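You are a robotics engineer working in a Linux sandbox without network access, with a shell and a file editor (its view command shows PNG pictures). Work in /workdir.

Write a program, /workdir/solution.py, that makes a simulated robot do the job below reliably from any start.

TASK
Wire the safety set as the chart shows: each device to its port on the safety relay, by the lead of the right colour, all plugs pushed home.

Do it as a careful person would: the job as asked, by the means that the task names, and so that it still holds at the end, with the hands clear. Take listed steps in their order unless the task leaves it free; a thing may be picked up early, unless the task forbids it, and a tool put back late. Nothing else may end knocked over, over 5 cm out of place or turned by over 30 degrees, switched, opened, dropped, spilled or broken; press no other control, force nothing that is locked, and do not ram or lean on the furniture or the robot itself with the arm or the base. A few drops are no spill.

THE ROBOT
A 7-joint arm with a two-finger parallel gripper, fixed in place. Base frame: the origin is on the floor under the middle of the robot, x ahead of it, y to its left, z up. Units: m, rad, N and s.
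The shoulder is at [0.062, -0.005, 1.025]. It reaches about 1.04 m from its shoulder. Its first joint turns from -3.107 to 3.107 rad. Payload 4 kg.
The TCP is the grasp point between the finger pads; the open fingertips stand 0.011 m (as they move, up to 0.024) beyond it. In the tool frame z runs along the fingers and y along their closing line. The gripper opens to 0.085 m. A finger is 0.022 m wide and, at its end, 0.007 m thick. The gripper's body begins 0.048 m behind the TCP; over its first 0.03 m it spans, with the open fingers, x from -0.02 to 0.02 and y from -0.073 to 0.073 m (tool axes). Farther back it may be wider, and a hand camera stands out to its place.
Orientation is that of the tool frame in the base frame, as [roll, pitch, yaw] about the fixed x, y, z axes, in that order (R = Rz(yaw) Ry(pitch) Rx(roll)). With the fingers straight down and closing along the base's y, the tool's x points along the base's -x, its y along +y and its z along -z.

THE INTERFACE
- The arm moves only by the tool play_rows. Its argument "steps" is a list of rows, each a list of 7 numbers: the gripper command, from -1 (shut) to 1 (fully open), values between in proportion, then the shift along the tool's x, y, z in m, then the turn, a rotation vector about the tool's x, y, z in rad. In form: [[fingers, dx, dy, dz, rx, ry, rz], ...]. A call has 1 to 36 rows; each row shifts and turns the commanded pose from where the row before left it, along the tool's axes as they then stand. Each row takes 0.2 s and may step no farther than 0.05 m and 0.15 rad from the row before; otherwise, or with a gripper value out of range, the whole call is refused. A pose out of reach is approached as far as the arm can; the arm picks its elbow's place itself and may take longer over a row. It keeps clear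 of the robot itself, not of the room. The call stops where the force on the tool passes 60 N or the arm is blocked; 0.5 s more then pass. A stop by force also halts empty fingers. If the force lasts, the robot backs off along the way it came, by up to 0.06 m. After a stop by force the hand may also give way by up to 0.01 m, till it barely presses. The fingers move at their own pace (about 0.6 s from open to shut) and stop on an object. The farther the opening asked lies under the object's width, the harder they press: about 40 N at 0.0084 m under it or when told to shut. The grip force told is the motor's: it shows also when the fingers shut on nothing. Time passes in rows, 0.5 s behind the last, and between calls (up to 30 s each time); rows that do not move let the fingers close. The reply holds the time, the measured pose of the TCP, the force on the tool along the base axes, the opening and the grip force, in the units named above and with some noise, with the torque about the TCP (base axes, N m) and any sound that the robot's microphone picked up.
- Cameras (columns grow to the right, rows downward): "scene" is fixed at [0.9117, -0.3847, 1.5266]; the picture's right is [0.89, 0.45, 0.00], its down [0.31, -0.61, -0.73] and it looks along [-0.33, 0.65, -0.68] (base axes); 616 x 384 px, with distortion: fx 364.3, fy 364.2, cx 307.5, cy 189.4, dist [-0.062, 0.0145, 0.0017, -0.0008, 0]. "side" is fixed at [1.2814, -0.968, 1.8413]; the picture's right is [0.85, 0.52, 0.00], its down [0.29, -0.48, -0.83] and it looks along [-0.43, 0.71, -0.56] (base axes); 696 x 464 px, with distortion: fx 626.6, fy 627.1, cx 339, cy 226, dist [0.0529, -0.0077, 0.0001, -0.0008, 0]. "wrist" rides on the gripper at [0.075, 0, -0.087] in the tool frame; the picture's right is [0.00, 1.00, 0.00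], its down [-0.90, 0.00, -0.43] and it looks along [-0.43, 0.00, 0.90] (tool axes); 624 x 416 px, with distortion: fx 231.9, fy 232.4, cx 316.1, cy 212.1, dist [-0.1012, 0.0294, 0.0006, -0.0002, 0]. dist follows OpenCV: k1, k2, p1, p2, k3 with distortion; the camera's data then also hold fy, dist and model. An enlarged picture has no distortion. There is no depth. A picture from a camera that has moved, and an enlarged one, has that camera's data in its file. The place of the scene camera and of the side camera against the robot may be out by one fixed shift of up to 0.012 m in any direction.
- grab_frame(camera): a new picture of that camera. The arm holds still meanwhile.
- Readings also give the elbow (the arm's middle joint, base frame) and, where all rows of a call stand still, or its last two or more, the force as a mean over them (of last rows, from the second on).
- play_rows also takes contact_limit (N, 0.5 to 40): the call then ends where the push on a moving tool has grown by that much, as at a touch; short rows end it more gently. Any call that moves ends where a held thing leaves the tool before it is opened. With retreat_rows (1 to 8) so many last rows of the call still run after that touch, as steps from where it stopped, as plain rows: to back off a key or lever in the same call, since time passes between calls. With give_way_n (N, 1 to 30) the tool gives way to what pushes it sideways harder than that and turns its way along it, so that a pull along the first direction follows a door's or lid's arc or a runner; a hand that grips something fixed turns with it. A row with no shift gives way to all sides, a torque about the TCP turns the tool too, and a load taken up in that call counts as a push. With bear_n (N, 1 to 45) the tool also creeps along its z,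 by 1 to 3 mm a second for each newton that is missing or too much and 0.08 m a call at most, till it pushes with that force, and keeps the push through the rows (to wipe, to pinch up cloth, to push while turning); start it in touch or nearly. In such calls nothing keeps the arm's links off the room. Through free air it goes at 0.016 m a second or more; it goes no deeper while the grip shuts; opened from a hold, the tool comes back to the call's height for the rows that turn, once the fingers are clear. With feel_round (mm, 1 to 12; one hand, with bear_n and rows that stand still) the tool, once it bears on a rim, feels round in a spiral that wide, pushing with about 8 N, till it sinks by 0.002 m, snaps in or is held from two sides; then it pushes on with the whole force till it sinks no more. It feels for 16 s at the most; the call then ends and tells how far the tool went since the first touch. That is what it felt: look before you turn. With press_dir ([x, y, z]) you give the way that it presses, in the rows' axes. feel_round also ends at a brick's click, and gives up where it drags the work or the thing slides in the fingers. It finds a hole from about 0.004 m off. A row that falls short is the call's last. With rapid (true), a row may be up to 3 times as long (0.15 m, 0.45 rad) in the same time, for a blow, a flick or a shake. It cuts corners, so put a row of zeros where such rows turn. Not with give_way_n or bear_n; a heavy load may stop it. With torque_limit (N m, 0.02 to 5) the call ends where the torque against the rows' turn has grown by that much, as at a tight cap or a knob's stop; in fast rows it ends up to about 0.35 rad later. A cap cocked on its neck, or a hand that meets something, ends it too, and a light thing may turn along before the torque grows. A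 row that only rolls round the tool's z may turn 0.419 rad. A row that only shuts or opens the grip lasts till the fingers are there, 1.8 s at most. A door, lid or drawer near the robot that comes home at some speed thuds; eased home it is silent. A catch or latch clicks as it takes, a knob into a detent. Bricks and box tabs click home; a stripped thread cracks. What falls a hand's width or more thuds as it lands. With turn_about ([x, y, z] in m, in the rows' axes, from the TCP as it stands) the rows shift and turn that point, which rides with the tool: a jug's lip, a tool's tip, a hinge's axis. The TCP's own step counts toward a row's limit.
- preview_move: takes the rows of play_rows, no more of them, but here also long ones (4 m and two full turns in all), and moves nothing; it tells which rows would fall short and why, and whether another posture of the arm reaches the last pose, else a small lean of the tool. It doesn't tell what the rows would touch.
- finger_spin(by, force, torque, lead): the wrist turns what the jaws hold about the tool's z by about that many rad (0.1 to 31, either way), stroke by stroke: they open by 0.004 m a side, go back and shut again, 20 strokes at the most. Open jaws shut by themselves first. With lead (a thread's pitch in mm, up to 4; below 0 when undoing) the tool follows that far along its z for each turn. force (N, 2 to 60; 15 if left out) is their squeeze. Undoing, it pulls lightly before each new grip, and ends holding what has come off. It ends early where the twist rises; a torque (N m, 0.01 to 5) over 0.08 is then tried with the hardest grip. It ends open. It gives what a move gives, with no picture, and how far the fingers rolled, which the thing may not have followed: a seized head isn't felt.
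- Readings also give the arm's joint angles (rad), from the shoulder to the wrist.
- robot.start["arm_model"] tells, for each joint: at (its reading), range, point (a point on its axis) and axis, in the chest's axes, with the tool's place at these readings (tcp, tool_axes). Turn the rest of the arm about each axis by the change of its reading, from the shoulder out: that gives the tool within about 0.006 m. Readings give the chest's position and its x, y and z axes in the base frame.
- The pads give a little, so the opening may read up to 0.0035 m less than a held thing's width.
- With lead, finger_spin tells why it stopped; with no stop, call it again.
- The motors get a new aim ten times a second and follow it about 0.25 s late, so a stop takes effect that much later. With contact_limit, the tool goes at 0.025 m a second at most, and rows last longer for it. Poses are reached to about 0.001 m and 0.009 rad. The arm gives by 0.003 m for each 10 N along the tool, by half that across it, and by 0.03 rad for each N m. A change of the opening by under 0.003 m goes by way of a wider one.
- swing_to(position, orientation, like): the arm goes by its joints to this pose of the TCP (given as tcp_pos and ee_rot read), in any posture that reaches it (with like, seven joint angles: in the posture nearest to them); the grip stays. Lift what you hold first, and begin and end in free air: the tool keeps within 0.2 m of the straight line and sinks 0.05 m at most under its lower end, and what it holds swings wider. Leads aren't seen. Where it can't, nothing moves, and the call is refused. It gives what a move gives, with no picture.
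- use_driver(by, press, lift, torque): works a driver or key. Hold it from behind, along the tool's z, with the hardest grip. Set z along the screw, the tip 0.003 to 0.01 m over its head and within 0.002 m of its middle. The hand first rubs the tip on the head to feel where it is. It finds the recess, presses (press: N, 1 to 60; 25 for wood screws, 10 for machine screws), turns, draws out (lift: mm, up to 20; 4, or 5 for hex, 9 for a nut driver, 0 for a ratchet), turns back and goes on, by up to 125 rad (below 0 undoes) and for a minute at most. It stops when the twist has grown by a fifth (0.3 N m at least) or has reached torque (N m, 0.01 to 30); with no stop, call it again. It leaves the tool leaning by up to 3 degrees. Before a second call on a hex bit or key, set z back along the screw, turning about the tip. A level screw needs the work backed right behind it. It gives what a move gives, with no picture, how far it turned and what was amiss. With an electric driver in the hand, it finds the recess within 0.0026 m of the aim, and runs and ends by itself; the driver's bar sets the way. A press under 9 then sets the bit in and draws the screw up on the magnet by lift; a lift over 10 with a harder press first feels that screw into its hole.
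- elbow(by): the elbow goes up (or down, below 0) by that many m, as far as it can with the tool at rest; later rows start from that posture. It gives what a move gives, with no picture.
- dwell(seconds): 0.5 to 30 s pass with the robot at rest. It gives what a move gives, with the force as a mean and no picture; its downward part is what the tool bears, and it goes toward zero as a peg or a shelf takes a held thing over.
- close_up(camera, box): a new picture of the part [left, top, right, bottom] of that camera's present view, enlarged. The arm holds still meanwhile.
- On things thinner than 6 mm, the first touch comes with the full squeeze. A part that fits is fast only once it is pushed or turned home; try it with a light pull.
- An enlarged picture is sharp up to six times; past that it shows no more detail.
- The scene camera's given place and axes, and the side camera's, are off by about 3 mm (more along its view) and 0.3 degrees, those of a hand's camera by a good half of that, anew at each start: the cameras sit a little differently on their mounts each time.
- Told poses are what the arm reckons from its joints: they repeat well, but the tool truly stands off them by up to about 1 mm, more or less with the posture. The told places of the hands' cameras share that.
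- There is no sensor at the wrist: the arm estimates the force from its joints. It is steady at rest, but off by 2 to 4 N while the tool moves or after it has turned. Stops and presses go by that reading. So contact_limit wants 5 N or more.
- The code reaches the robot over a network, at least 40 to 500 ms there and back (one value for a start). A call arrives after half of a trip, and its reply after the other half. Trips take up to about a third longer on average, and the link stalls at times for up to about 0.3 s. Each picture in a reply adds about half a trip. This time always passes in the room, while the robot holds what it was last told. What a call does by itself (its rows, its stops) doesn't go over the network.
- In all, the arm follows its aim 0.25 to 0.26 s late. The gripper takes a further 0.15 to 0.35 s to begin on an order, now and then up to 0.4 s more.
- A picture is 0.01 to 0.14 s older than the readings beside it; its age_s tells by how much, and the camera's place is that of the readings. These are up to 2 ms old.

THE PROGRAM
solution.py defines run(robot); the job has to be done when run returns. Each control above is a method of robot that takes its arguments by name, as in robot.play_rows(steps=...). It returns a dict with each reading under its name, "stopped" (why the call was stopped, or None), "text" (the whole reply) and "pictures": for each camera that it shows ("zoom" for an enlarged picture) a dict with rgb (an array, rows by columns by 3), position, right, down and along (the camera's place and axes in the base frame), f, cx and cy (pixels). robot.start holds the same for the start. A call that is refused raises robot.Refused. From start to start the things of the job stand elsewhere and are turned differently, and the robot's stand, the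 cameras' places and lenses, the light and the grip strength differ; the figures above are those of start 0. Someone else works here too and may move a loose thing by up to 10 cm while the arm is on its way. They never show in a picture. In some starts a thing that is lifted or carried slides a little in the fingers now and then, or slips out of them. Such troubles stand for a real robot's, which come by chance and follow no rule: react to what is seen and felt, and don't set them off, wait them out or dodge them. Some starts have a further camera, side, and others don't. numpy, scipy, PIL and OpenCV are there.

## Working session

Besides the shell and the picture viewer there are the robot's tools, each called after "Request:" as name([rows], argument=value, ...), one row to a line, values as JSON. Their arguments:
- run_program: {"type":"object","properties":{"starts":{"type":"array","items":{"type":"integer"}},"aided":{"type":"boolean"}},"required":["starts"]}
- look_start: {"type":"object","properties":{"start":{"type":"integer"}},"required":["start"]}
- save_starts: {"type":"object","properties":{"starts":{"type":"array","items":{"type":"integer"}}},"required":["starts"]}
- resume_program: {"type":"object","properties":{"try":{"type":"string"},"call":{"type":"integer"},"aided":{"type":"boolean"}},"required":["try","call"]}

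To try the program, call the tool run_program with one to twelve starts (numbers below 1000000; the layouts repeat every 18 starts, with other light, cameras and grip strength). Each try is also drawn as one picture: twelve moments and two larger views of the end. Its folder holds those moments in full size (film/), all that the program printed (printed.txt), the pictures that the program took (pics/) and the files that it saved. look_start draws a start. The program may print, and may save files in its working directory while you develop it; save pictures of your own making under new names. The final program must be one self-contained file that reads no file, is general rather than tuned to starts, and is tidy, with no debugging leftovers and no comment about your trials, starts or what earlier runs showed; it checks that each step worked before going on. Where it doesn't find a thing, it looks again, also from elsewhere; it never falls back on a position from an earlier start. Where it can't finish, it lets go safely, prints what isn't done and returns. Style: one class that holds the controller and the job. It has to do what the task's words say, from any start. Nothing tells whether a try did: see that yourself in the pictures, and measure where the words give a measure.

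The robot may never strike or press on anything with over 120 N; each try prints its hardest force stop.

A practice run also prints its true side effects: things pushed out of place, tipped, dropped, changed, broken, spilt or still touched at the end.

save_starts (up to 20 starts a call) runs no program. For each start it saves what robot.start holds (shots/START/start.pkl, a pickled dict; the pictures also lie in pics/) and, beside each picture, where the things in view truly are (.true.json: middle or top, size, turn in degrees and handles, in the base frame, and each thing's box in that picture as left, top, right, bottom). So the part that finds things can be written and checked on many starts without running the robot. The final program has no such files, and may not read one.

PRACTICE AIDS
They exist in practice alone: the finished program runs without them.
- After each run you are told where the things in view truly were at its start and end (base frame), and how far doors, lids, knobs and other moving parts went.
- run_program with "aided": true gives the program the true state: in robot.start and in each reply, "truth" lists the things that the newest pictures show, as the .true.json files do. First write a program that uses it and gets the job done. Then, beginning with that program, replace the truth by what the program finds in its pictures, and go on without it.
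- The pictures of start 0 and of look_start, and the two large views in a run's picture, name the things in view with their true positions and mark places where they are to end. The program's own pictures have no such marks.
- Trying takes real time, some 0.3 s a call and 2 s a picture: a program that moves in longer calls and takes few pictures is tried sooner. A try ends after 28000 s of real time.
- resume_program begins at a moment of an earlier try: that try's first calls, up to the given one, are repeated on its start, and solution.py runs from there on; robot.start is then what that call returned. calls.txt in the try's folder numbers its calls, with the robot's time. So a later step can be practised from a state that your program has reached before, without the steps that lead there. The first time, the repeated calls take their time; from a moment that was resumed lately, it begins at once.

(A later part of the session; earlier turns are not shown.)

Request:
run_program(starts=[270,288,306,278,296,314,332,285,303,321,273,286])

```text
start 270: the program ran to its end; ended at 784 s after 434 calls; force stops 0; side effects: none; picture: runs/035_start270/film.png
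truly, at the start (base frame, m): yellow lead middle [0.587, 0.078, 0.743]; yellow plug middle [0.689, 0.126, 0.748], turned -79.0 degrees; yellow plug middle [0.7, 0.072, 0.748], turned -79.0 degrees; blue lead middle [0.224, 0.7, 0.743]; blue plug middle [0.29, 0.793, 0.748], turned -50.0 degrees; blue plug middle [0.326, 0.75, 0.748], turned -50.0 degrees; red lead middle [0.379, 0.609, 0.744]; red plug middle [0.45, 0.667, 0.748], turned -39.0 degrees; red plug middle [0.493, 0.632, 0.748], turned -39.0 degrees; orange lead middle [0.4, 0.344, 0.743]; orange plug middle [0.245, 0.464, 0.748], turned -133.0 degrees; orange plug middle [0.556, 0.226, 0.748], turned 58.0 degrees; green lead middle [0.851, -0.005, 0.743]; green plug middle [0.858, 0.109, 0.748], turned -18.0 degrees; green plug middle [0.91, 0.092, 0.748], turned -18.0 degrees
truly, at the end (base frame, m): yellow lead middle [0.317, 0.367, 0.76]; yellow plug middle [0.324, 0.501, 0.778], turned -45.0 degrees; yellow plug middle [0.448, 0.376, 0.778], turned -45.0 degrees; blue lead middle [0.366, 0.318, 0.758]; blue plug middle [0.373, 0.451, 0.778], turned -45.0 degrees; blue plug middle [0.499, 0.325, 0.777], turned -45.0 degrees; red lead middle [0.43, 0.271, 0.758]; red plug middle [0.423, 0.402, 0.778], turned -45.0 degrees; red plug middle [0.574, 0.25, 0.778], turned -45.0 degrees; orange lead middle [0.485, 0.21, 0.756]; orange plug middle [0.622, 0.202, 0.778], turned 135.0 degrees; orange plug middle [0.474, 0.351, 0.778], turned 135.0 degrees; green lead middle [0.53, 0.161, 0.759]; green plug middle [0.525, 0.3, 0.778], turned -45.0 degrees; green plug middle [0.67, 0.154, 0.778], turned -45.0 degrees; wiring chart middle [0.789, 0.442, 0.873], turned -36.0 degrees
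All leads are wired and pushed home.

start 288: the program ran to its end; ended at 1017 s after 472 calls; force stops 0; side effects: none; picture: runs/035_start288/film.png
truly, at the start (base frame, m): yellow lead middle [0.587, 0.078, 0.743]; yellow plug middle [0.689, 0.126, 0.748], turned -79.0 degrees; yellow plug middle [0.7, 0.072, 0.748], turned -79.0 degrees; blue lead middle [0.224, 0.701, 0.743]; blue plug middle [0.29, 0.793, 0.748], turned -50.0 degrees; blue plug middle [0.326, 0.75, 0.748], turned -50.0 degrees; red lead middle [0.379, 0.609, 0.744]; red plug middle [0.45, 0.668, 0.748], turned -39.0 degrees; red plug middle [0.493, 0.632, 0.748], turned -39.0 degrees; orange lead middle [0.4, 0.344, 0.743]; orange plug middle [0.245, 0.464, 0.748], turned -133.0 degrees; orange plug middle [0.556, 0.226, 0.748], turned 58.0 degrees; green lead middle [0.851, -0.004, 0.743]; green plug middle [0.858, 0.109, 0.748], turned -18.0 degrees; green plug middle [0.91, 0.092, 0.748], turned -18.0 degrees
truly, at the end (base frame, m): yellow lead middle [0.316, 0.369, 0.76]; yellow plug middle [0.324, 0.501, 0.778], turned -45.0 degrees; yellow plug middle [0.448, 0.376, 0.778], turned -45.0 degrees; blue lead middle [0.366, 0.319, 0.758]; blue plug middle [0.373, 0.451, 0.778], turned -45.0 degrees; blue plug middle [0.499, 0.325, 0.777], turned -45.0 degrees; red lead middle [0.433, 0.285, 0.764]; red plug middle [0.574, 0.25, 0.778], turned -45.0 degrees; red plug middle [0.423, 0.402, 0.778], turned -45.0 degrees; orange lead middle [0.483, 0.212, 0.756]; orange plug middle [0.622, 0.202, 0.778], turned 135.0 degrees; orange plug middle [0.474, 0.351, 0.778], turned 135.0 degrees; green lead middle [0.532, 0.16, 0.758]; green plug middle [0.525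, 0.3, 0.778], turned -45.0 degrees; green plug middle [0.67, 0.154, 0.778], turned -45.0 degrees; wiring chart middle [0.789, 0.442, 0.873], turned -36.0 degrees
All leads are wired and pushed home.

start 306: the program ran to its end; ended at 845 s after 444 calls; force stops 0; side effects: none; picture: runs/035_start306/film.png
truly, at the start (base frame, m): yellow lead middle [0.587, 0.078, 0.743]; yellow plug middle [0.689, 0.126, 0.748], turned -79.0 degrees; yellow plug middle [0.7, 0.072, 0.748], turned -79.0 degrees; blue lead middle [0.224, 0.701, 0.743]; blue plug middle [0.29, 0.793, 0.748], turned -50.0 degrees; blue plug middle [0.326, 0.75, 0.748], turned -50.0 degrees; red lead middle [0.379, 0.609, 0.744]; red plug middle [0.45, 0.668, 0.748], turned -39.0 degrees; red plug middle [0.493, 0.632, 0.748], turned -39.0 degrees; orange lead middle [0.4, 0.344, 0.743]; orange plug middle [0.245, 0.464, 0.748], turned -133.0 degrees; orange plug middle [0.556, 0.226, 0.748], turned 58.0 degrees; green lead middle [0.851, -0.004, 0.743]; green plug middle [0.858, 0.109, 0.748], turned -18.0 degrees; green plug middle [0.91, 0.092, 0.748], turned -18.0 degrees
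truly, at the end (base frame, m): yellow lead middle [0.317, 0.367, 0.761]; yellow plug middle [0.324, 0.501, 0.778], turned -45.0 degrees; yellow plug middle [0.448, 0.376, 0.778], turned -45.0 degrees; blue lead middle [0.365, 0.32, 0.758]; blue plug middle [0.373, 0.451, 0.778], turned -45.0 degrees; blue plug middle [0.499, 0.325, 0.778], turned -45.0 degrees; red lead middle [0.43, 0.271, 0.758]; red plug middle [0.423, 0.402, 0.778], turned -45.0 degrees; red plug middle [0.574, 0.25, 0.778], turned -45.0 degrees; orange lead middle [0.484, 0.211, 0.756]; orange plug middle [0.622, 0.202, 0.778], turned 135.0 degrees; orange plug middle [0.474, 0.351, 0.778], turned 136.0 degrees; green lead middle [0.53, 0.161, 0.759]; green plug middle [0.525, 0.3, 0.778], turned -45.0 degrees; green plug middle [0.67, 0.154, 0.778], turned -45.0 degrees; wiring chart middle [0.789, 0.442, 0.873], turned -36.0 degrees
All leads are wired and pushed home.

start 278: the program ran to its end; ended at 1488 s after 665 calls; force stops 0; side effects: none; picture: runs/035_start278/film.png
truly, at the start (base frame, m): yellow lead middle [0.801, 0.065, 0.743]; yellow plug middle [0.795, 0.178, 0.748], turned -12.0 degrees; yellow plug middle [0.849, 0.167, 0.748], turned -12.0 degrees; blue lead middle [0.199, 0.694, 0.743]; blue plug middle [0.265, 0.786, 0.748], turned -50.0 degrees; blue plug middle [0.301, 0.743, 0.748], turned -50.0 degrees; red lead middle [0.363, 0.568, 0.747]; red plug middle [0.399, 0.605, 0.748], turned -8.0 degrees; red plug middle [0.454, 0.597, 0.748], turned -8.0 degrees; orange lead middle [0.398, 0.266, 0.743]; orange plug middle [0.258, 0.403, 0.748], turned -139.0 degrees; orange plug middle [0.54, 0.131, 0.748], turned 51.0 degrees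; green lead middle [0.805, -0.013, 0.745]; green plug middle [0.875, 0.076, 0.748], turned -53.0 degrees; green plug middle [0.91, 0.032, 0.748], turned -52.0 degrees
truly, at the end (base frame, m): yellow lead middle [0.275, 0.335, 0.753]; yellow plug middle [0.413, 0.341, 0.777], turned 135.0 degrees; yellow plug middle [0.191, 0.481, 0.748], turned -151.0 degrees; blue lead middle [0.469, 0.712, 0.747]; blue plug middle [0.364, 0.75, 0.748], turned -85.0 degrees; blue plug middle [0.382, 0.712, 0.748], turned -151.0 degrees; red lead middle [0.396, 0.238, 0.759]; red plug middle [0.387, 0.366, 0.778], turned -45.0 degrees; red plug middle [0.539, 0.215, 0.778], turned -45.0 degrees; orange lead middle [0.449, 0.178, 0.756]; orange plug middle [0.438, 0.315, 0.778], turned 135.0 degrees; orange plug middle [0.587, 0.167, 0.778], turned -45.0 degrees; green lead middle [0.494, 0.127, 0.759]; green plug middle [0.489, 0.265, 0.778], turned -45.0 degrees; green plug middle [0.635, 0.119, 0.778], turned -45.0 degrees; wiring chart middle [0.697, 0.471, 0.873], turned -52.0 degrees
Not wired: yellow, blue

start 296: the program ran to its end; ended at 938 s after 456 calls; force stops 1, the hardest at 60 N; side effects: none; picture: runs/035_start296/film.png
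truly, at the start (base frame, m): yellow lead middle [0.801, 0.065, 0.743]; yellow plug middle [0.795, 0.178, 0.748], turned -12.0 degrees; yellow plug middle [0.849, 0.167, 0.748], turned -12.0 degrees; blue lead middle [0.199, 0.694, 0.743]; blue plug middle [0.265, 0.786, 0.748], turned -50.0 degrees; blue plug middle [0.301, 0.743, 0.748], turned -50.0 degrees; red lead middle [0.363, 0.568, 0.747]; red plug middle [0.399, 0.605, 0.748], turned -8.0 degrees; red plug middle [0.454, 0.597, 0.748], turned -8.0 degrees; orange lead middle [0.398, 0.266, 0.743]; orange plug middle [0.258, 0.403, 0.748], turned -139.0 degrees; orange plug middle [0.54, 0.131, 0.748], turned 51.0 degrees; green lead middle [0.805, -0.013, 0.745]; green plug middle [0.875, 0.076, 0.748], turned -53.0 degrees; green plug middle [0.91, 0.032, 0.748], turned -52.0 degrees
truly, at the end (base frame, m): yellow lead middle [0.282, 0.332, 0.76]; yellow plug middle [0.288, 0.465, 0.778], turned -45.0 degrees; yellow plug middle [0.413, 0.341, 0.778], turned -45.0 degrees; blue lead middle [0.332, 0.282, 0.759]; blue plug middle [0.338, 0.416, 0.778], turned -45.0 degrees; blue plug middle [0.464, 0.29, 0.778], turned -45.0 degrees; red lead middle [0.432, 0.272, 0.778]; red plug middle [0.387, 0.366, 0.778], turned 135.0 degrees; red plug middle [0.539, 0.215, 0.778], turned -45.0 degrees; orange lead middle [0.448, 0.176, 0.757]; orange plug middle [0.587, 0.167, 0.778], turned 134.0 degrees; orange plug middle [0.438, 0.315, 0.778], turned 135.0 degrees; green lead middle [0.498, 0.125, 0.759]; green plug middle [0.489, 0.265, 0.778], turned -45.0 degrees; green plug middle [0.635, 0.119, 0.778], turned -45.0 degrees; wiring chart middle [0.697, 0.471, 0.873], turned -52.0 degrees
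All leads are wired and pushed home.

start 314: the program ran to its end; ended at 1273 s after 677 calls; force stops 0; side effects: none; picture: runs/035_start314/film.png
truly, at the start (base frame, m): yellow lead middle [0.801, 0.065, 0.743]; yellow plug middle [0.795, 0.178, 0.748], turned -12.0 degrees; yellow plug middle [0.849, 0.167, 0.748], turned -12.0 degrees; blue lead middle [0.199, 0.694, 0.743]; blue plug middle [0.265, 0.786, 0.748], turned -50.0 degrees; blue plug middle [0.301, 0.743, 0.748], turned -50.0 degrees; red lead middle [0.363, 0.568, 0.747]; red plug middle [0.399, 0.605, 0.748], turned -8.0 degrees; red plug middle [0.454, 0.597, 0.748], turned -8.0 degrees; orange lead middle [0.398, 0.266, 0.743]; orange plug middle [0.258, 0.403, 0.748], turned -139.0 degrees; orange plug middle [0.54, 0.131, 0.748], turned 51.0 degrees; green lead middle [0.805, -0.013, 0.745]; green plug middle [0.875, 0.076, 0.748], turned -53.0 degrees; green plug middle [0.91, 0.032, 0.748], turned -52.0 degrees
truly, at the end (base frame, m): yellow lead middle [0.283, 0.33, 0.761]; yellow plug middle [0.288, 0.465, 0.778], turned -45.0 degrees; yellow plug middle [0.413, 0.341, 0.778], turned -45.0 degrees; blue lead middle [0.331, 0.283, 0.759]; blue plug middle [0.338, 0.416, 0.778], turned -45.0 degrees; blue plug middle [0.464, 0.29, 0.778], turned -45.0 degrees; red lead middle [0.392, 0.243, 0.765]; red plug middle [0.387, 0.366, 0.778], turned -45.0 degrees; red plug middle [0.539, 0.215, 0.778], turned -45.0 degrees; orange lead middle [0.448, 0.176, 0.757]; orange plug middle [0.587, 0.167, 0.778], turned 134.0 degrees; orange plug middle [0.438, 0.315, 0.778], turned 135.0 degrees; green lead middle [1.077, 0.185, 0.743]; green plug middle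 [1.149, 0.273, 0.748], turned -55.0 degrees; green plug middle [1.185, 0.223, 0.748], turned -55.0 degrees
Not wired: green

start 332: the program ran to its end; ended at 1042 s after 499 calls; force stops 0; side effects: none; picture: runs/035_start332/film.png
truly, at the start (base frame, m): yellow lead middle [0.801, 0.065, 0.743]; yellow plug middle [0.795, 0.178, 0.748], turned -12.0 degrees; yellow plug middle [0.849, 0.167, 0.748], turned -12.0 degrees; blue lead middle [0.199, 0.694, 0.743]; blue plug middle [0.265, 0.786, 0.748], turned -50.0 degrees; blue plug middle [0.301, 0.743, 0.748], turned -50.0 degrees; red lead middle [0.363, 0.568, 0.747]; red plug middle [0.399, 0.605, 0.748], turned -8.0 degrees; red plug middle [0.454, 0.597, 0.748], turned -8.0 degrees; orange lead middle [0.398, 0.266, 0.743]; orange plug middle [0.258, 0.403, 0.748], turned -139.0 degrees; orange plug middle [0.54, 0.131, 0.748], turned 51.0 degrees; green lead middle [0.805, -0.013, 0.745]; green plug middle [0.875, 0.076, 0.748], turned -53.0 degrees; green plug middle [0.91, 0.032, 0.748], turned -52.0 degrees
truly, at the end (base frame, m): yellow lead middle [0.28, 0.332, 0.761]; yellow plug middle [0.288, 0.465, 0.778], turned -45.0 degrees; yellow plug middle [0.413, 0.341, 0.777], turned -45.0 degrees; blue lead middle [0.331, 0.284, 0.758]; blue plug middle [0.338, 0.416, 0.778], turned -45.0 degrees; blue plug middle [0.464, 0.29, 0.778], turned -45.0 degrees; red lead middle [0.396, 0.24, 0.759]; red plug middle [0.387, 0.366, 0.778], turned -45.0 degrees; red plug middle [0.539, 0.215, 0.778], turned -45.0 degrees; orange lead middle [0.449, 0.176, 0.757]; orange plug middle [0.587, 0.167, 0.778], turned 135.0 degrees; orange plug middle [0.438, 0.315,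 0.778], turned 135.0 degrees; green lead middle [0.495, 0.126, 0.76]; green plug middle [0.489, 0.264, 0.778], turned -45.0 degrees; green plug middle [0.635, 0.119, 0.778], turned -45.0 degrees; wiring chart middle [0.697, 0.471, 0.873], turned -52.0 degrees
All leads are wired and pushed home.

start 285: the program ran to its end; ended at 838 s after 374 calls; force stops 0; side effects: none; picture: runs/035_start285/film.png
truly, at the start (base frame, m): yellow lead middle [0.769, 0.214, 0.745]; yellow plug middle [0.755, 0.321, 0.748], turned -47.0 degrees; yellow plug middle [0.793, 0.281, 0.748], turned -47.0 degrees; blue lead middle [0.146, 0.703, 0.743]; blue plug middle [0.251, 0.746, 0.748], turned -82.0 degrees; blue plug middle [0.259, 0.691, 0.748], turned -82.0 degrees; red lead middle [0.279, 0.628, 0.743]; red plug middle [0.352, 0.713, 0.748], turned -55.0 degrees; red plug middle [0.384, 0.668, 0.748], turned -55.0 degrees; orange lead middle [0.467, 0.245, 0.743]; orange plug middle [0.313, 0.366, 0.748], turned -133.0 degrees; orange plug middle [0.623, 0.127, 0.748], turned 58.0 degrees; green lead middle [0.735, -0.039, 0.743]; green plug middle [0.821, 0.035, 0.748], turned -64.0 degrees; green plug middle [0.846, -0.015, 0.748], turned -64.0 degrees
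truly, at the end (base frame, m): yellow lead middle [0.337, 0.359, 0.764]; yellow plug middle [0.324, 0.501, 0.778], turned -45.0 degrees; yellow plug middle [0.448, 0.376, 0.778], turned -45.0 degrees; blue lead middle [0.367, 0.318, 0.759]; blue plug middle [0.373, 0.451, 0.778], turned -45.0 degrees; blue plug middle [0.499, 0.325, 0.778], turned -45.0 degrees; red lead middle [0.434, 0.261, 0.758]; red plug middle [0.423, 0.402, 0.778], turned -45.0 degrees; red plug middle [0.574, 0.25, 0.778], turned -45.0 degrees; orange lead middle [0.485, 0.211, 0.756]; orange plug middle [0.622, 0.202, 0.778], turned 135.0 degrees; orange plug middle [0.474, 0.351, 0.778], turned 135.0 degrees; green lead middle [0.529, 0.162, 0.759]; green plug middle [0.525, 0.3, 0.778], turned -45.0 degrees; green plug middle [0.67, 0.154, 0.778], turned -45.0 degrees
All leads are wired and pushed home.

start 303: the program ran to its end; ended at 1284 s after 697 calls; force stops 0; side effects: none; picture: runs/035_start303/film.png
truly, at the start (base frame, m): yellow lead middle [0.769, 0.214, 0.745]; yellow plug middle [0.755, 0.321, 0.748], turned -47.0 degrees; yellow plug middle [0.793, 0.281, 0.748], turned -47.0 degrees; blue lead middle [0.146, 0.703, 0.743]; blue plug middle [0.251, 0.746, 0.748], turned -82.0 degrees; blue plug middle [0.259, 0.691, 0.748], turned -82.0 degrees; red lead middle [0.279, 0.628, 0.743]; red plug middle [0.352, 0.713, 0.748], turned -55.0 degrees; red plug middle [0.384, 0.667, 0.748], turned -55.0 degrees; orange lead middle [0.467, 0.245, 0.743]; orange plug middle [0.313, 0.366, 0.748], turned -133.0 degrees; orange plug middle [0.623, 0.126, 0.748], turned 58.0 degrees; green lead middle [0.735, -0.039, 0.743]; green plug middle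 [0.821, 0.035, 0.748], turned -64.0 degrees; green plug middle [0.846, -0.015, 0.748], turned -64.0 degrees
truly, at the end (base frame, m): yellow lead middle [0.596, 0.7, 0.747]; yellow plug middle [0.459, 0.595, 0.748], turned 115.0 degrees; yellow plug middle [0.742, 0.771, 0.748], turned -109.0 degrees; blue lead middle [0.367, 0.317, 0.758]; blue plug middle [0.373, 0.451, 0.777], turned -45.0 degrees; blue plug middle [0.499, 0.325, 0.778], turned -45.0 degrees; red lead middle [0.433, 0.263, 0.758]; red plug middle [0.423, 0.402, 0.778], turned -45.0 degrees; red plug middle [0.574, 0.25, 0.778], turned -45.0 degrees; orange lead middle [0.484, 0.211, 0.756]; orange plug middle [0.622, 0.202, 0.778], turned 134.0 degrees; orange plug middle [0.474, 0.351, 0.778], turned 135.0 degrees; green lead middle [0.529, 0.162, 0.76]; green plug middle [0.525, 0.3, 0.778], turned -45.0 degrees; green plug middle [0.67, 0.154, 0.778], turned -45.0 degrees; wiring chart middle [0.734, 0.594, 0.873], turned -39.0 degrees
Not wired: yellow

start 321: the program ran to its end; ended at 1187 s after 514 calls; force stops 0; side effects: none; picture: runs/035_start321/film.png
truly, at the start (base frame, m): yellow lead middle [0.769, 0.214, 0.745]; yellow plug middle [0.755, 0.321, 0.748], turned -47.0 degrees; yellow plug middle [0.793, 0.281, 0.748], turned -47.0 degrees; blue lead middle [0.146, 0.703, 0.743]; blue plug middle [0.251, 0.746, 0.748], turned -82.0 degrees; blue plug middle [0.259, 0.691, 0.748], turned -82.0 degrees; red lead middle [0.279, 0.628, 0.743]; red plug middle [0.352, 0.713, 0.748], turned -55.0 degrees; red plug middle [0.384, 0.668, 0.748], turned -55.0 degrees; orange lead middle [0.467, 0.245, 0.743]; orange plug middle [0.313, 0.366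, 0.748], turned -133.0 degrees; orange plug middle [0.623, 0.127, 0.748], turned 58.0 degrees; green lead middle [0.735, -0.039, 0.743]; green plug middle [0.821, 0.035, 0.748], turned -64.0 degrees; green plug middle [0.846, -0.015, 0.748], turned -64.0 degrees
truly, at the end (base frame, m): yellow lead middle [0.329, 0.361, 0.774]; yellow plug middle [0.323, 0.499, 0.777], turned -44.0 degrees; yellow plug middle [0.448, 0.376, 0.778], turned -46.0 degrees; blue lead middle [0.366, 0.329, 0.778]; blue plug middle [0.373, 0.451, 0.779], turned -48.0 degrees; blue plug middle [0.499, 0.325, 0.778], turned -45.0 degrees; red lead middle [0.444, 0.256, 0.758]; red plug middle [0.423, 0.402, 0.778], turned -45.0 degrees; red plug middle [0.574, 0.25, 0.778], turned -45.0 degrees; orange lead middle [0.477, 0.225, 0.756]; orange plug middle [0.622, 0.202, 0.778], turned 134.0 degrees; orange plug middle [0.474, 0.351, 0.778], turned 136.0 degrees; green lead middle [0.53, 0.162, 0.759]; green plug middle [0.525, 0.3, 0.778], turned -45.0 degrees; green plug middle [0.67, 0.154, 0.778], turned -45.0 degrees
All leads are wired and pushed home.

start 273: the program ran to its end; ended at 740 s after 422 calls; force stops 0; side effects: none; picture: runs/035_start273/film.png
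truly, at the start (base frame, m): yellow lead middle [0.613, 0.039, 0.743]; yellow plug middle [0.667, 0.138, 0.748], turned -43.0 degrees; yellow plug middle [0.708, 0.1, 0.748], turned -43.0 degrees; blue lead middle [0.11, 0.664, 0.743]; blue plug middle [0.138, 0.773, 0.748], turned -28.0 degrees; blue plug middle [0.186, 0.747, 0.748], turned -28.0 degrees; red lead middle [0.288, 0.655, 0.743]; red plug middle [0.328, 0.761, 0.748], turned -35.0 degrees; red plug middle [0.373, 0.729, 0.748], turned -35.0 degrees; orange lead middle [0.444, 0.32, 0.743]; orange plug middle [0.302, 0.455, 0.748], turned -139.0 degrees; orange plug middle [0.587, 0.186, 0.748], turned 52.0 degrees; green lead middle [0.889, 0.049, 0.743]; green plug middle [0.885, 0.162, 0.748], turned -12.0 degrees; green plug middle [0.939, 0.151, 0.748], turned -12.0 degrees
truly, at the end (base frame, m): yellow lead middle [0.282, 0.402, 0.76]; yellow plug middle [0.288, 0.536, 0.778], turned -45.0 degrees; yellow plug middle [0.413, 0.412, 0.778], turned -45.0 degrees; blue lead middle [0.331, 0.353, 0.758]; blue plug middle [0.338, 0.486, 0.778], turned -45.0 degrees; blue plug middle [0.464, 0.361, 0.778], turned -45.0 degrees; red lead middle [0.398, 0.297, 0.757]; red plug middle [0.388, 0.437, 0.778], turned -45.0 degrees; red plug middle [0.538, 0.285, 0.777], turned -45.0 degrees; orange lead middle [0.449, 0.247, 0.756]; orange plug middle [0.587, 0.238, 0.778], turned 134.0 degrees; orange plug middle [0.438, 0.386, 0.778], turned 135.0 degrees; green lead middle [0.495, 0.197, 0.758]; green plug middle [0.489, 0.335, 0.777], turned -45.0 degrees; green plug middle [0.635, 0.189, 0.778], turned -45.0 degrees; wiring chart middle [0.715, 0.536, 0.873], turned -36.0 degrees
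All leads are wired and pushed home.

start 286: the program ran to its end; ended at 946 s after 421 calls; force stops 0; side effects: none; picture: runs/035_start286/film.png
truly, at the start (base frame, m): yellow lead middle [0.634, -0.067, 0.745]; yellow plug middle [0.644, 0.046, 0.748], turned -19.0 degrees; yellow plug middle [0.696, 0.028, 0.748], turned -21.0 degrees; blue lead middle [0.137, 0.572, 0.743]; blue plug middle [0.147, 0.685, 0.748], turned -19.0 degrees; blue plug middle [0.199, 0.666, 0.748], turned -19.0 degrees; red lead middle [0.133, 0.435, 0.743]; red plug middle [0.189, 0.533, 0.748], turned -44.0 degrees; red plug middle [0.229, 0.494, 0.748], turned -44.0 degrees; orange lead middle [0.395, 0.251, 0.743]; orange plug middle [0.301, 0.423, 0.748], turned -156.0 degrees; orange plug middle [0.492, 0.081, 0.748], turned 34.0 degrees; green lead middle [0.725, -0.059, 0.743]; green plug middle [0.819, 0.005, 0.748], turned -70.0 degrees; green plug middle [0.838, -0.048, 0.748], turned -71.0 degrees; wiring chart middle [0.732, 0.416, 0.873], turned -54.0 degrees
truly, at the end (base frame, m): yellow lead middle [0.282, 0.332, 0.76]; yellow plug middle [0.288, 0.465, 0.778], turned -45.0 degrees; yellow plug middle [0.413, 0.341, 0.778], turned -45.0 degrees; blue lead middle [0.331, 0.282, 0.759]; blue plug middle [0.338, 0.416, 0.778], turned -45.0 degrees; blue plug middle [0.464, 0.29, 0.778], turned -45.0 degrees; red lead middle [0.398, 0.227, 0.757]; red plug middle [0.387, 0.366, 0.778], turned -45.0 degrees; red plug middle [0.538, 0.215, 0.778], turned -45.0 degrees; orange lead middle [0.447, 0.179, 0.757]; orange plug middle [0.438, 0.315, 0.778], turned -44.0 degrees; orange plug middle [0.587, 0.167, 0.778], turned 137.0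 degrees; green lead middle [0.495, 0.125, 0.757]; green plug middle [0.489, 0.264, 0.778], turned -45.0 degrees; green plug middle [0.635, 0.118, 0.777], turned -43.0 degrees; wiring chart middle [0.732, 0.416, 0.873], turned -54.0 degrees
All leads are wired and pushed home.
```

```bash
cd /workdir; for s in 278 314 303; do echo "== $s"; W=330 ./L 35 $s | grep -v "^ TOUCH" | awk '/NOGRIP$/{n++; if(n>3) next} {print}' | head -28; done
```

```text
== 278
96 orange: pick(-0.08,0.19,1.6 c-0.1) #27 first(-0.12 0.0 -1.0 0.06) h1.3 push-0.3
167 orange: pick(-0.14,-0.31,-1.4 c1.0) #36 second(-0.21) h-0.1 push-0.1
224 red: pick(0.07,0.27,4.7 t0.2 cable-0.192 lie-5.3) park([-0.14 0.41] -1.57 1.29) slide#49red:[0.0027,0.0059]
297 red: pick(-0.03,0.27,5.3 o38 cable0.144 c1.0) missed 0.0 slide#52red:[-0.0009,-0.0023]
325 red: pick(-0.05,0.23,5.4 o22 t0.4 cable0.145 c1.0) missed 0.0 slide#55red:[0.0024,0.0033]
351 red: pick(-0.01,0.29,5.0 o38 cable0.15 c1.0) missed 0.0 slide#58red:[0.0029,0.009]
376 red: pick(-0.02,0.34,5.1 o38 cable0.14 c1.0) not there 59 [-0.0437 0.3579 0.0021 1.6534 0. ] slide#61red:[0.,-0.0019]
395 red: pick(-0.07,0.26,5.4 o38 cable0.144 c1.0) ~~ ~8.4 ~16.0 h-14.8 ~14.8 h-0.4 first(-0.1 -0.142 1.0 0.0) h-0.6 push-0.3
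481 blue: pick(0.30,0.44,0.8 t0.6 cable-0.192 lie-1.5) park([-0.14 0.44] -0.39 1.49) slide#75blue:[0.0064,-0.0027]
536 blue: pick(-0.00,0.33,5.8 o38 cable0.144 c1.0) ~~ ~12.2 ~15.2 h19.1 ~15.2 h20.7 ~8.7 missed 0.0087 slide#80blue:[0.0059,-0.0041]
603 blue: pick(0.07,0.33,5.7 o38 cable0.119 c0.8) ~~ ~2.7 ~3.0 park([-0.12 0.44] -0.2 1.79)
699 green: pick(0.12,-0.48,-0.2 t0.4 c-1.0) #88 first(-0.1 -0.072 -1.0 0.0) h-3.4 push-1.0
775 green: pick(-0.11,-0.24,5.4 cable0.104 c1.0) ~3.4 ~2.7 ~14.8 h10.5 ~14.8 h2.6 second(-0.278) h2.4 push-0.4
843 red: pick(-0.10,0.10,2.5 c1.0) #108 second(0.072) h2.2 push-0.1 push0.1
918 yellow: pick(0.11,-0.37,0.6 t0.2 cable0.129 c-1.0) ~~ ~3.0 ~3.0 park([-0.12 -0.52] 0.2 1.96)
1025 yellow: pick(-0.07,-0.64,-1.7 t0.4 c1.0) #124 first(-0.14 0.036 1.0 1.18) h0. push0.1(no snap) push-1.7 slide#128blue:[0.0041,-0.0077]
1100 blue: pick(0.34,0.36,0.7 o38 t0.6 cable-0.055 lie-2.4) not there 129 None slide#131blue:[-0.0067,-0.0043]
1117 blue: pick(0.19,0.22,5.4 o38 cable-0.045 lie-4.8) not there 132 None slide#134blue:[0.0157,0.0167]
1134 blue: pick(0.24,0.45,0.2 o38 t0.4 cable0.149 c1.0) not there 135 None slide#137blue:[0.0175,0.017]
1147 blue: pick(0.24,0.46,2.9 o38 t-0.6 cable-0.17 lie-2.1) not there 138 [ 0.26 0.435 0.0021 -2.5309 0. ] slide#140blue:[-0.0052,0.0086]
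1172 blue: pick(0.17,0.39,1.4 o38 t0.2 cable0.054 c1.0) not there 141 None slide#143blue:[0.0162,0.0167]
1187 blue: pick(0.21,0.51,0.8 o38 t0.4 cable0.149 c-1.0) not there 144 [ 0.3647 0.4663 0.0021 -2.3805 0. ] slide#146blue:[0.0014,0.0029]
1202 blue: pick(0.19,0.44,6.0 o38 t0.4 cable0.059 c1.0) not there 147 None slide#149blue:[0.0038,-0.0052]
1218 blue: pick(0.35,0.48,0.5 o38 t0.8 cable-0.15 lie-2.3) not there 150 None slide#152blue:[-0.0167,0.0019]
1234 blue: pick(0.15,0.28,2.9 o38 t0.1 cable0.07 c-1.0) not there 153 None slide#155blue:[0.0081,-0.0005]
1255 blue: pick(0.22,0.53,0.8 o38 t0.5 cable-0.189 lie-1.6) not there 156 None slide#158blue:[-0.0038,-0.0057]
1273 blue: pick(0.28,0.22,2.8 o38 t-0.3 cable-0.055 lie-1.0) not there 159 None slide#161blue:[0.0045,0.0085]
1293 blue: pick(0.17,0.45,0.1 o38 t0.2 cable0.105 c1.0) not there 162 None slide#164blue:[0.0055,0.007]
== 314
96 orange: pick(-0.08,0.19,1.6 c0.1) #27 first(-0.1 -0.21 1.0 0.0) h-0.8 push0.3 push-0.1
175 orange: pick(-0.09,0.10,1.2 c-1.0) #36 second(0.0) h-0.8 push0.1 push-0.3
235 red: pick(0.07,0.27,4.7 t0.2 cable-0.192 lie-5.4) park([-0.14 0.41] -1.57 1.29)
319 red: pick(-0.06,0.31,0.8 c0.4) #54 first(-0.1 -0.142 1.0 0.0) h-0.7 push-0.4
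392 red: NOGRIP pull(-0.142) !!412  heard: pop first(-0.1 -0.142 1.0 0.45) h-0.3 push-0.1
459 red: NOGRIP pull(-0.142) !!478  heard: pop first(-0.14 0.072 -1.0 0.71) h-0.3 push-0.3
527 blue: pick(0.19,0.40,-0.1 t0.2 c1.0) #79 fit0.8 first(-0.1 -0.036 1.0 0.0) h-2. push-0.1 push-0.6
598 blue: pick(-0.06,0.17,0.8 cable0.064 c-1.0) ~2.9 ~14.7 h7.1 ~14.7 h0.3 second(0.142) h-0.6 push-0.2
654 yellow: pick(0.17,-0.40,0.5 o22 t0.2 c1.0) #95 first(-0.1 0.036 1.0 0.0) h-0.5 push-0.8 slide#99green:[0.0048,-0.0014]
719 green: pick(0.22,-0.55,5.5 o38 t0.7 cable-0.192 lie-5.5) not there 100 [ 0.2509 -0.5455 0.0021 1.9937 0. ] slide#102green:[0.0048,-0.001]
736 green: NOGRIP
742 yellow: pick(-0.10,0.18,0.5 cable0.094 c-1.0) ~3.3 ~8.4 ~14.7 h-0.7 second(0.212) h-0.8 push-0.1
797 green: NOGRIP
809 red: pick(-0.15,-0.15,-0.9 o24 c0.0 SHALLOW) #119 second(-0.142) h0.8 push-0.2
857 green: NOGRIP
1259 green: NOGRIP END 1273.0 ['green'] {'orange': (0), 'red': (3), 'blue': (0), 'yellow': np.i
== 303
86 orange: pick(-0.12,0.12,1.7 c-0.0) #27 first(-0.1 -0.21 1.0 0.04) h1. push0.2 push0.2
166 orange: pick(-0.10,0.10,1.2 c-1.0) #36 second(0.0) h1.3 push0.1 push0.2
222 red: pick(0.14,0.29,-0.2 t0.1 c1.0) #45 first(-0.1 -0.142 1.0 0.0) h-0.2 push0.2 push0.3
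295 red: NOGRIP pull(-0.142) !!313  heard: pop first(-0.1 -0.142 1.0 0.45) h-0.6 push0.3 TOUCH push0.3
365 red: pick(-0.16,-0.05,0.4 cable0.144 c-1.0) ~~ ~2.7 ~6.9 aside [-0.0775 -0.0729]
444 red: pick(-0.10,-0.09,1.1 cable0.064 c0.4) ~2.7 ~14.7 h16.2 ~14.7 h10.3 ~14.7 h6.2 second(0.072) h6.7 push-0.3
512 blue: pick(0.08,0.38,-0.7 c1.0) #81 first(-0.1 -0.036 1.0 0.0) h0.7 push-0.4
566 blue: pick(-0.10,0.10,0.6 cable0.089 c-1.0) ~3.3 ~6.9 ~14.7 h7.6 ~14.7 h0.1 second(0.142) h0.4 push-0.2
619 yellow: pick(0.07,-0.37,5.5 t0.1 cable-0.192 lie-4.5) park([-0.14 0.23] 1.57 1.48) slide#101yellow:[0.0041,-0.0059]
673 yellow: pick(-0.03,0.30,5.7 o38 cable0.045 c0.4) ~1.2 missed 0.0012 slide#104yellow:[0.0124,0.0012]
698 yellow: pick(0.11,0.33,4.4 o38 cable0.059 c1.0) not there 105 [ 0.1403 0.3086 0.0021 -2.8221 0. ]
722 green: pick(0.00,-0.47,-0.3 t0.2 c-1.0) #112 fit0.77 first(-0.1 -0.072 -1.0 0.0) h-0.1 push0.1 push-0.0 slide#116yellow:[-0.0094,0.0011]
788 yellow: pick(0.15,0.35,0.1 o38 t0.2 cable0.054 c1.0) not there 117 [0.1822 0.3779 0.0021 2.0114 0. ]
799 green: NOGRIP pull(-0.072) !!818  heard: pop first(-0.1 -0.072 -1.0 0.45) h-1.4 push0.0 push-0.4
863 green: NOGRIP pull(-0.072) !!882  heard: pop first(-0.1 -0.072 -1.0 0.9) h-0.4 push0.0 push-0.1
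928 green: pick(-0.09,-0.23,5.6 t0.1 cable0.099 c1.0) ~2.7 ~3.3 ~14.7 h24.7 ~14.7 h-0.5 second(-0.278) h-0.1 push-0.1 push-0.2
993 yellow: NOGRIP
1000 yellow: pick(0.23,0.51,1.1 t0.8 cable-0.024 lie1.2) park([-0.14 0.32] 0.0 2.67) slide#149yellow:[0.0065,-0.0024]
1052 yellow: pick(0.07,0.38,2.8 o38 cable0.05 c0.7) not there 150 None slide#152yellow:[0.0035,0.0012]
1070 yellow: NOGRIP slide#154yellow:[0.0059,-0.0018]
1078 yellow: NOGRIP
1086 yellow: NOGRIP
1272 yellow: NOGRIP END 1283.8 ['yellow'] {'orange': (0), 'red': (2), 'blue': (0), 'yellow': 28,
```

```bash
cd /workdir && for s in 296 332 321 285 288 270 306; do echo "== $s"; W=300 ./L 35 $s | grep -v "^ TOUCH" | grep -v "orange: pick" | cut -c1-300; done
```

```text
== 296
153 orange: NOGRIP pull(0.0) !!171  heard: pop first(-0.1 -0.21 1.0 0.12) h-0.7 push-0.2
263 red: pick(0.07,0.28,4.6 t0.2 cable-0.192 lie-5.3) park([-0.14 0.41] -1.57 1.29)
342 red: pick(-0.11,0.26,-0.1 c1.0) #62 first(-0.1 -0.142 1.0 0.0) h1.6 push-0.2
410 red: pick(-0.03,0.09,0.2 o24 t0.1 c0.0 SHALLOW) #71 second(0.072) h0.1 push-0.6
455 blue: pick(0.19,0.40,-0.1 t0.2 c1.0) #80 fit0.69 first(-0.1 -0.036 1.0 0.0) h-1.1 push-0.6
517 blue: pick(-0.07,0.14,0.7 cable0.059 c-1.0) ~2.3 ~14.7 h3.8 second(0.142) h4.9 push-0.8
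568 yellow: pick(0.17,-0.40,0.5 o22 t0.2 c1.0) #95 first(-0.1 0.036 1.0 0.0) h-0.3 push-0.6
632 yellow: pick(-0.10,0.18,0.5 cable0.084 c-1.0) ~2.8 ~6.9 ~14.7 h9.7 ~14.7 h7.4 ~14.7 h17.7 ~14.7 h8.3 ~14.7 h14.5 ~14.7 h9.4 ~14.7 h15.9 ~14.7 h9. ~14.7 h14.7 second(0.212) h14.8 push-0.5
723 green: pick(0.12,-0.48,6.2 t0.4 cable0.129 c-1.0) ~~ ~2.8 ~2.8 !!777 , the hardest at 60 N stopped in row 2: the force on the tool passed its limit at 60 N (th park([-0.12 0.35] -0.2 1.72) !!803 , the hardest at 60 N stopped in row 6: the force on the tool changed by as much as was as
813 green: pick(-0.10,0.35,2.5 cable0.045 c-1.0) ~8.0 ~9.2 ~14.7 h-0.2 first(-0.1 -0.072 -1.0 0.0) h0.7 push-0.4
874 green: pick(-0.05,-0.35,-1.2 c0.3) #129 second(-0.278) h-0.8 push-0.2 END 937.9 [] {'orange': (1), 'red': (1), 'blue': (0), 'yellow': (0),
== 332
157 orange: NOGRIP pull(-0.21) !!177  heard: pop first(-0.12 0.0 -1.0 0.16) h-0.4 push-0.1 push-0.2
287 red: pick(0.07,0.27,4.7 t0.2 cable-0.192 lie-5.3) park([-0.14 0.41] -1.57 1.29)
364 red: pick(-0.15,0.25,-0.5 c1.0) #62 first(-0.1 -0.142 1.0 0.0) h0.4 push-0.0 push-0.1
442 red: pick(-0.07,0.12,2.5 c1.0) #71 second(0.072) h4.1 push-0.3
507 blue: pick(0.19,0.40,-0.1 t0.2 c1.0) #80 fit0.74 first(-0.1 -0.036 1.0 0.0) h0.3 push0.4 TOUCH push0.8
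576 blue: NOGRIP pull(-0.036) !!595  heard: pop first(-0.1 -0.036 1.0 0.45) h-0.6 push-0.3
635 blue: pick(-0.07,0.14,0.7 cable0.059 c-1.0) ~8.0 ~14.8 h0.3 second(0.142) h0.9 push-0.1 push-0.3
691 yellow: pick(0.21,-0.37,0.6 o22 t0.4 c1.0) #101 fit0.69 first(-0.1 0.036 1.0 0.0) h-0.5 push-0.2
757 yellow: pick(-0.08,0.29,1.3 c0.0) #108 second(0.212) h0.3 push0.3 push-0.1
809 green: pick(0.26,-0.48,5.6 t0.7 cable-0.164 lie-4.7) park([-0.08 -0.52] 1.57 1.27) slide#117green:[0.0005,0.007]
856 green: pick(-0.13,-0.27,1.5 o38 cable0.059 c-1.0) ~~ ~8.0 ~14.8 h13.4 ~14.8 h16.6 ~9.1 missed 0.0091 slide#122green:[-0.0011,0.0011]
914 green: pick(-0.13,-0.24,1.9 o38 cable0.06 c-1.0) ~8.4 ~14.8 h17.8 ~14.8 h3.5 first(-0.1 -0.072 -1.0 0.0) h5.6 push-0.7
975 green: pick(-0.09,-0.35,-1.3 c0.3) #130 second(-0.278) h0.3 push-0.2 END 1042.4 [] {'orange': (1), 'red': (1), 'blue': (1), 'yellow': (0)
== 321
261 red: pick(0.14,0.29,-0.2 t0.1 c1.0) #45 first(-0.1 -0.142 1.0 0.0) h-0.3 push-0.1 push-0.3
348 red: pick(-0.03,-0.09,-0.1 c-1.0) #54 second(0.072) h0.4 push-0.7
403 blue: pick(0.07,0.40,-0.6 c1.0) #63 first(-0.1 -0.036 1.0 0.0) h-1.1 push-0.3
468 blue: pick(-0.10,0.23,1.3 c-0.4) #70 second(0.142) h0.5 push0.2 push0.1
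530 yellow: pick(0.07,-0.37,5.6 o26 t0.1 cable-0.192 lie-4.6) park([-0.14 0.23] 1.57 1.48) slide#81yellow:[0.0015,-0.0037]
594 yellow: pick(-0.06,0.31,5.9 o34 cable0.045 c-0.3) not there 82 [-0.0144 0.3477 0.0021 2.2218 0. ] slide#84yellow:[-0.0008,-0.0012]
610 yellow: pick(0.08,0.33,3.0 o38 t-0.2 cable-0.169 lie-4.0) park([-0.12 0.44] -0.39 1.69)
672 green: pick(0.00,-0.47,-0.4 t0.2 c-1.0) #92 first(-0.1 -0.072 -1.0 0.0) h-1.7 push-0.2
741 green: pick(-0.09,-0.23,5.8 cable0.149 c1.0) ~~ ~7.2 ~14.9 h6. second(-0.278) h6.2 push-1.1
810 yellow: pick(-0.16,0.31,-3.1 c-1.0) not there 107 [-0.1703 0.3077 0.0078 -3.0516 0. ]
840 yellow: pick(-0.12,0.32,-2.4 cable0.045 c0.0) ~7.6 ~14.9 h6.7 first(-0.1 0.036 1.0 0.0) h7.9 push-0.1
921 yellow: pick(-0.10,0.13,0.3 o24 c0.0 SHALLOW) #118 second(0.212) h-0.6 !!951  heard: pop TOUCH push10.5(no snap) h-1.7 push-0.3 doubt 122 blue 0.142 inf OUT#123 blue 0.142 inf
998 blue: NOGRIP pull(-0.036) !!1020  heard: pop first(-0.1 -0.036 1.0 0.45) h-0.3 push-0.4
1055 blue: NOGRIP pull(-0.036) !!1077  heard: pop first(-0.1 -0.036 1.0 0.9) h-0.5 push-0.3
1112 blue: pick(-0.07,0.23,0.3 o24 t0.1 c0.0 SHALLOW) #136 second(0.142) h4.1 push-0.7 doubt 139 yellow 0.212 1.3 END 1186.9 [] {'orange': (0), 'red': (0), 'blue': (2), 'yellow': (4)
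== 285
244 red: pick(0.14,0.29,-0.2 t0.1 c1.0) #45 first(-0.1 -0.142 1.0 0.0) h-0.2 push-0.2
321 red: pick(-0.11,0.02,0.7 cable0.114 c-1.0) ~3.6 ~3.6 ~2.7 ~14.9 h3.6 second(0.072) h3.3 push-1.2
391 blue: pick(0.07,0.39,-0.6 c1.0) #64 first(-0.1 -0.036 1.0 0.0) h0.3 push-0.9
452 blue: pick(-0.11,0.23,1.4 c-0.3) #71 second(0.142) h-0.6 push-0.8
502 yellow: pick(0.07,-0.37,5.6 t0.1 cable-0.192 lie-4.6) park([-0.14 0.23] 1.57 1.48)
565 yellow: pick(-0.10,0.36,0.3 c-0.6) #85 first(-0.1 0.036 1.0 0.62) h-0.2 push-0.6
632 yellow: pick(-0.11,0.18,0.2 c-1.0) #92 second(0.212) h-0. push0.3 push0.0
686 green: pick(0.00,-0.47,-0.3 t0.2 c-1.0) #99 first(-0.1 -0.072 -1.0 0.0) h-1.9 push-0.4
747 green: pick(-0.09,-0.23,5.8 cable0.139 c1.0) ~~ ~8.4 ~14.4 h-0.3 second(-0.278) h0.3 push-0.9 END 837.6 [] {'orange': (0), 'red': (0), 'blue': (0), 'yellow': (1),
== 288
258 red: pick(0.04,0.28,4.7 t0.1 cable-0.192 lie-5.2) park([-0.12 0.44] -1.37 1.66) slide#55red:[0.,-0.0045]
334 red: pick(-0.08,0.18,0.5 o38 cable0.055 c0.5) missed 0.0
369 red: pick(-0.03,0.29,1.1 c0.1) #65 first(-0.1 -0.142 1.0 0.0) h-1.1 push0.1 push1.0
461 red: pick(-0.19,0.13,2.3 c1.0) not there 76 [-0.2082 0.1449 0.0078 2.3684 0. ]
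498 blue: pick(0.16,0.39,-0.1 t0.3 c1.0) #85 first(-0.1 -0.036 1.0 0.0) h-1.9 push4.3(no snap) push1.8(no snap) h-2.8 push-0.2
588 blue: pick(-0.16,0.24,1.5 c-0.5) #95 second(0.142) h0.4 push-0.5
644 yellow: pick(-0.06,-0.36,-0.6 c1.0) #104 first(-0.1 0.036 1.0 0.0) h0.2 push-0.3
705 yellow: pick(-0.09,0.19,0.5 cable0.129 c-1.0) ~~ ~8.6 ~15.8 h-10.5 ~14.8 h-0.5 second(0.212) h-0.1 push-0.7
777 green: pick(0.08,-0.45,0.5 o22 t0.2 c-1.0) #120 fit0.6 first(-0.1 -0.072 -1.0 0.0) h-1.5 push1.3 push-0.3
845 green: pick(-0.17,-0.15,6.3 cable0.144 c1.0) ~~ ~3.2 ~15.5 h18.9 ~14.8 h13.8 ~14.8 h5.9 second(-0.278) h5.6 push0.3 push0.0
924 red: pick(-0.22,0.12,2.7 c1.0) #133 second(0.072) h-1.9 push0.1 push-0.1 END 1017.1 [] {'orange': (0), 'red': (3), 'blue': (0), 'yellow': (0)
== 270
209 red: pick(0.04,0.28,4.8 t0.1 cable-0.192 lie-5.2) park([-0.12 0.44] -1.37 1.66) slide#55red:[0.0013,-0.0131]
276 red: pick(-0.16,0.04,5.6 o38 cable0.144 c1.0) missed 0.0
320 red: pick(-0.12,-0.14,-1.0 c1.0) #67 first(-0.1 -0.142 1.0 0.0) h0.6 push-0.3
381 red: pick(-0.10,0.14,1.8 c1.0) #78 second(0.072) h1.1 push-0.7
439 blue: pick(0.16,0.39,-0.1 t0.3 c1.0) #89 first(-0.1 -0.036 1.0 0.0) h-0. push-0.3
499 blue: pick(-0.12,0.23,1.4 c-0.3) #98 second(0.142) h0.9 push-0.4
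545 yellow: pick(-0.06,-0.36,-0.6 c1.0) #107 first(-0.1 0.036 1.0 0.0) h0.4 push-0.4
599 yellow: pick(-0.09,0.19,0.4 cable0.139 c-1.0) ~3.7 ~3.7 ~2.8 ~15.5 h21.8 ~14.9 h-1.3 second(0.212) h-1. push-0.5
656 green: pick(0.08,-0.45,0.5 o22 t0.2 c-1.0) #123 first(-0.1 -0.072 -1.0 0.0) h-1.2 push-0.6
707 green: pick(-0.09,-0.23,5.8 cable0.149 c1.0) ~3.7 ~3.7 ~3.1 ~15.2 h22.3 ~14.9 h0.6 second(-0.278) h1.1 push-0.4 END 784.3 [] {'orange': (0), 'red': (2), 'blue': (0), 'yellow': (0),
== 306
230 red: pick(0.04,0.28,4.8 t0.1 cable-0.192 lie-5.2) park([-0.12 0.44] -1.37 1.65) slide#55red:[-0.0021,-0.0053]
298 red: pick(-0.10,0.19,0.3 o38 cable0.045 c0.7) missed 0.0
334 red: pick(-0.03,0.09,-0.2 t0.2 c1.0) #67 first(-0.1 -0.142 1.0 0.0) h0.6 push-0.2
405 red: pick(-0.07,0.14,1.7 c1.0) #78 second(0.072) h1.6 push-0.7
466 blue: pick(0.16,0.39,-0.1 t0.3 c1.0) #89 first(-0.1 -0.036 1.0 0.0) h-2.3 push-0.4
530 blue: pick(-0.16,0.03,-0.1 cable0.149 c-1.0) ~~ ~2.9 ~14.8 h-1.7 second(0.142) h-2. push-0.6
592 yellow: pick(-0.06,-0.36,-0.6 c1.0) #108 first(-0.1 0.036 1.0 0.0) h0.4 push-0.6
648 yellow: pick(-0.10,0.17,0.5 cable0.089 c-1.0) ~3.2 ~2.9 ~15.2 h19.5 ~14.8 h4.8 second(0.212) h6. push-0.9
706 green: pick(0.08,-0.45,0.5 o22 t0.2 c-1.0) #124 fit0.67 first(-0.1 -0.072 -1.0 0.0) h-1.1 push0.1 push-0.1
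766 green: pick(-0.09,-0.23,5.8 cable0.149 c1.0) ~~ ~2.9 ~14.8 h5.4 second(-0.278) h5.2 push-0.4 END 845.0 [] {'orange': (0), 'red': (2), 'blue': (0), 'yellow': (0),
```

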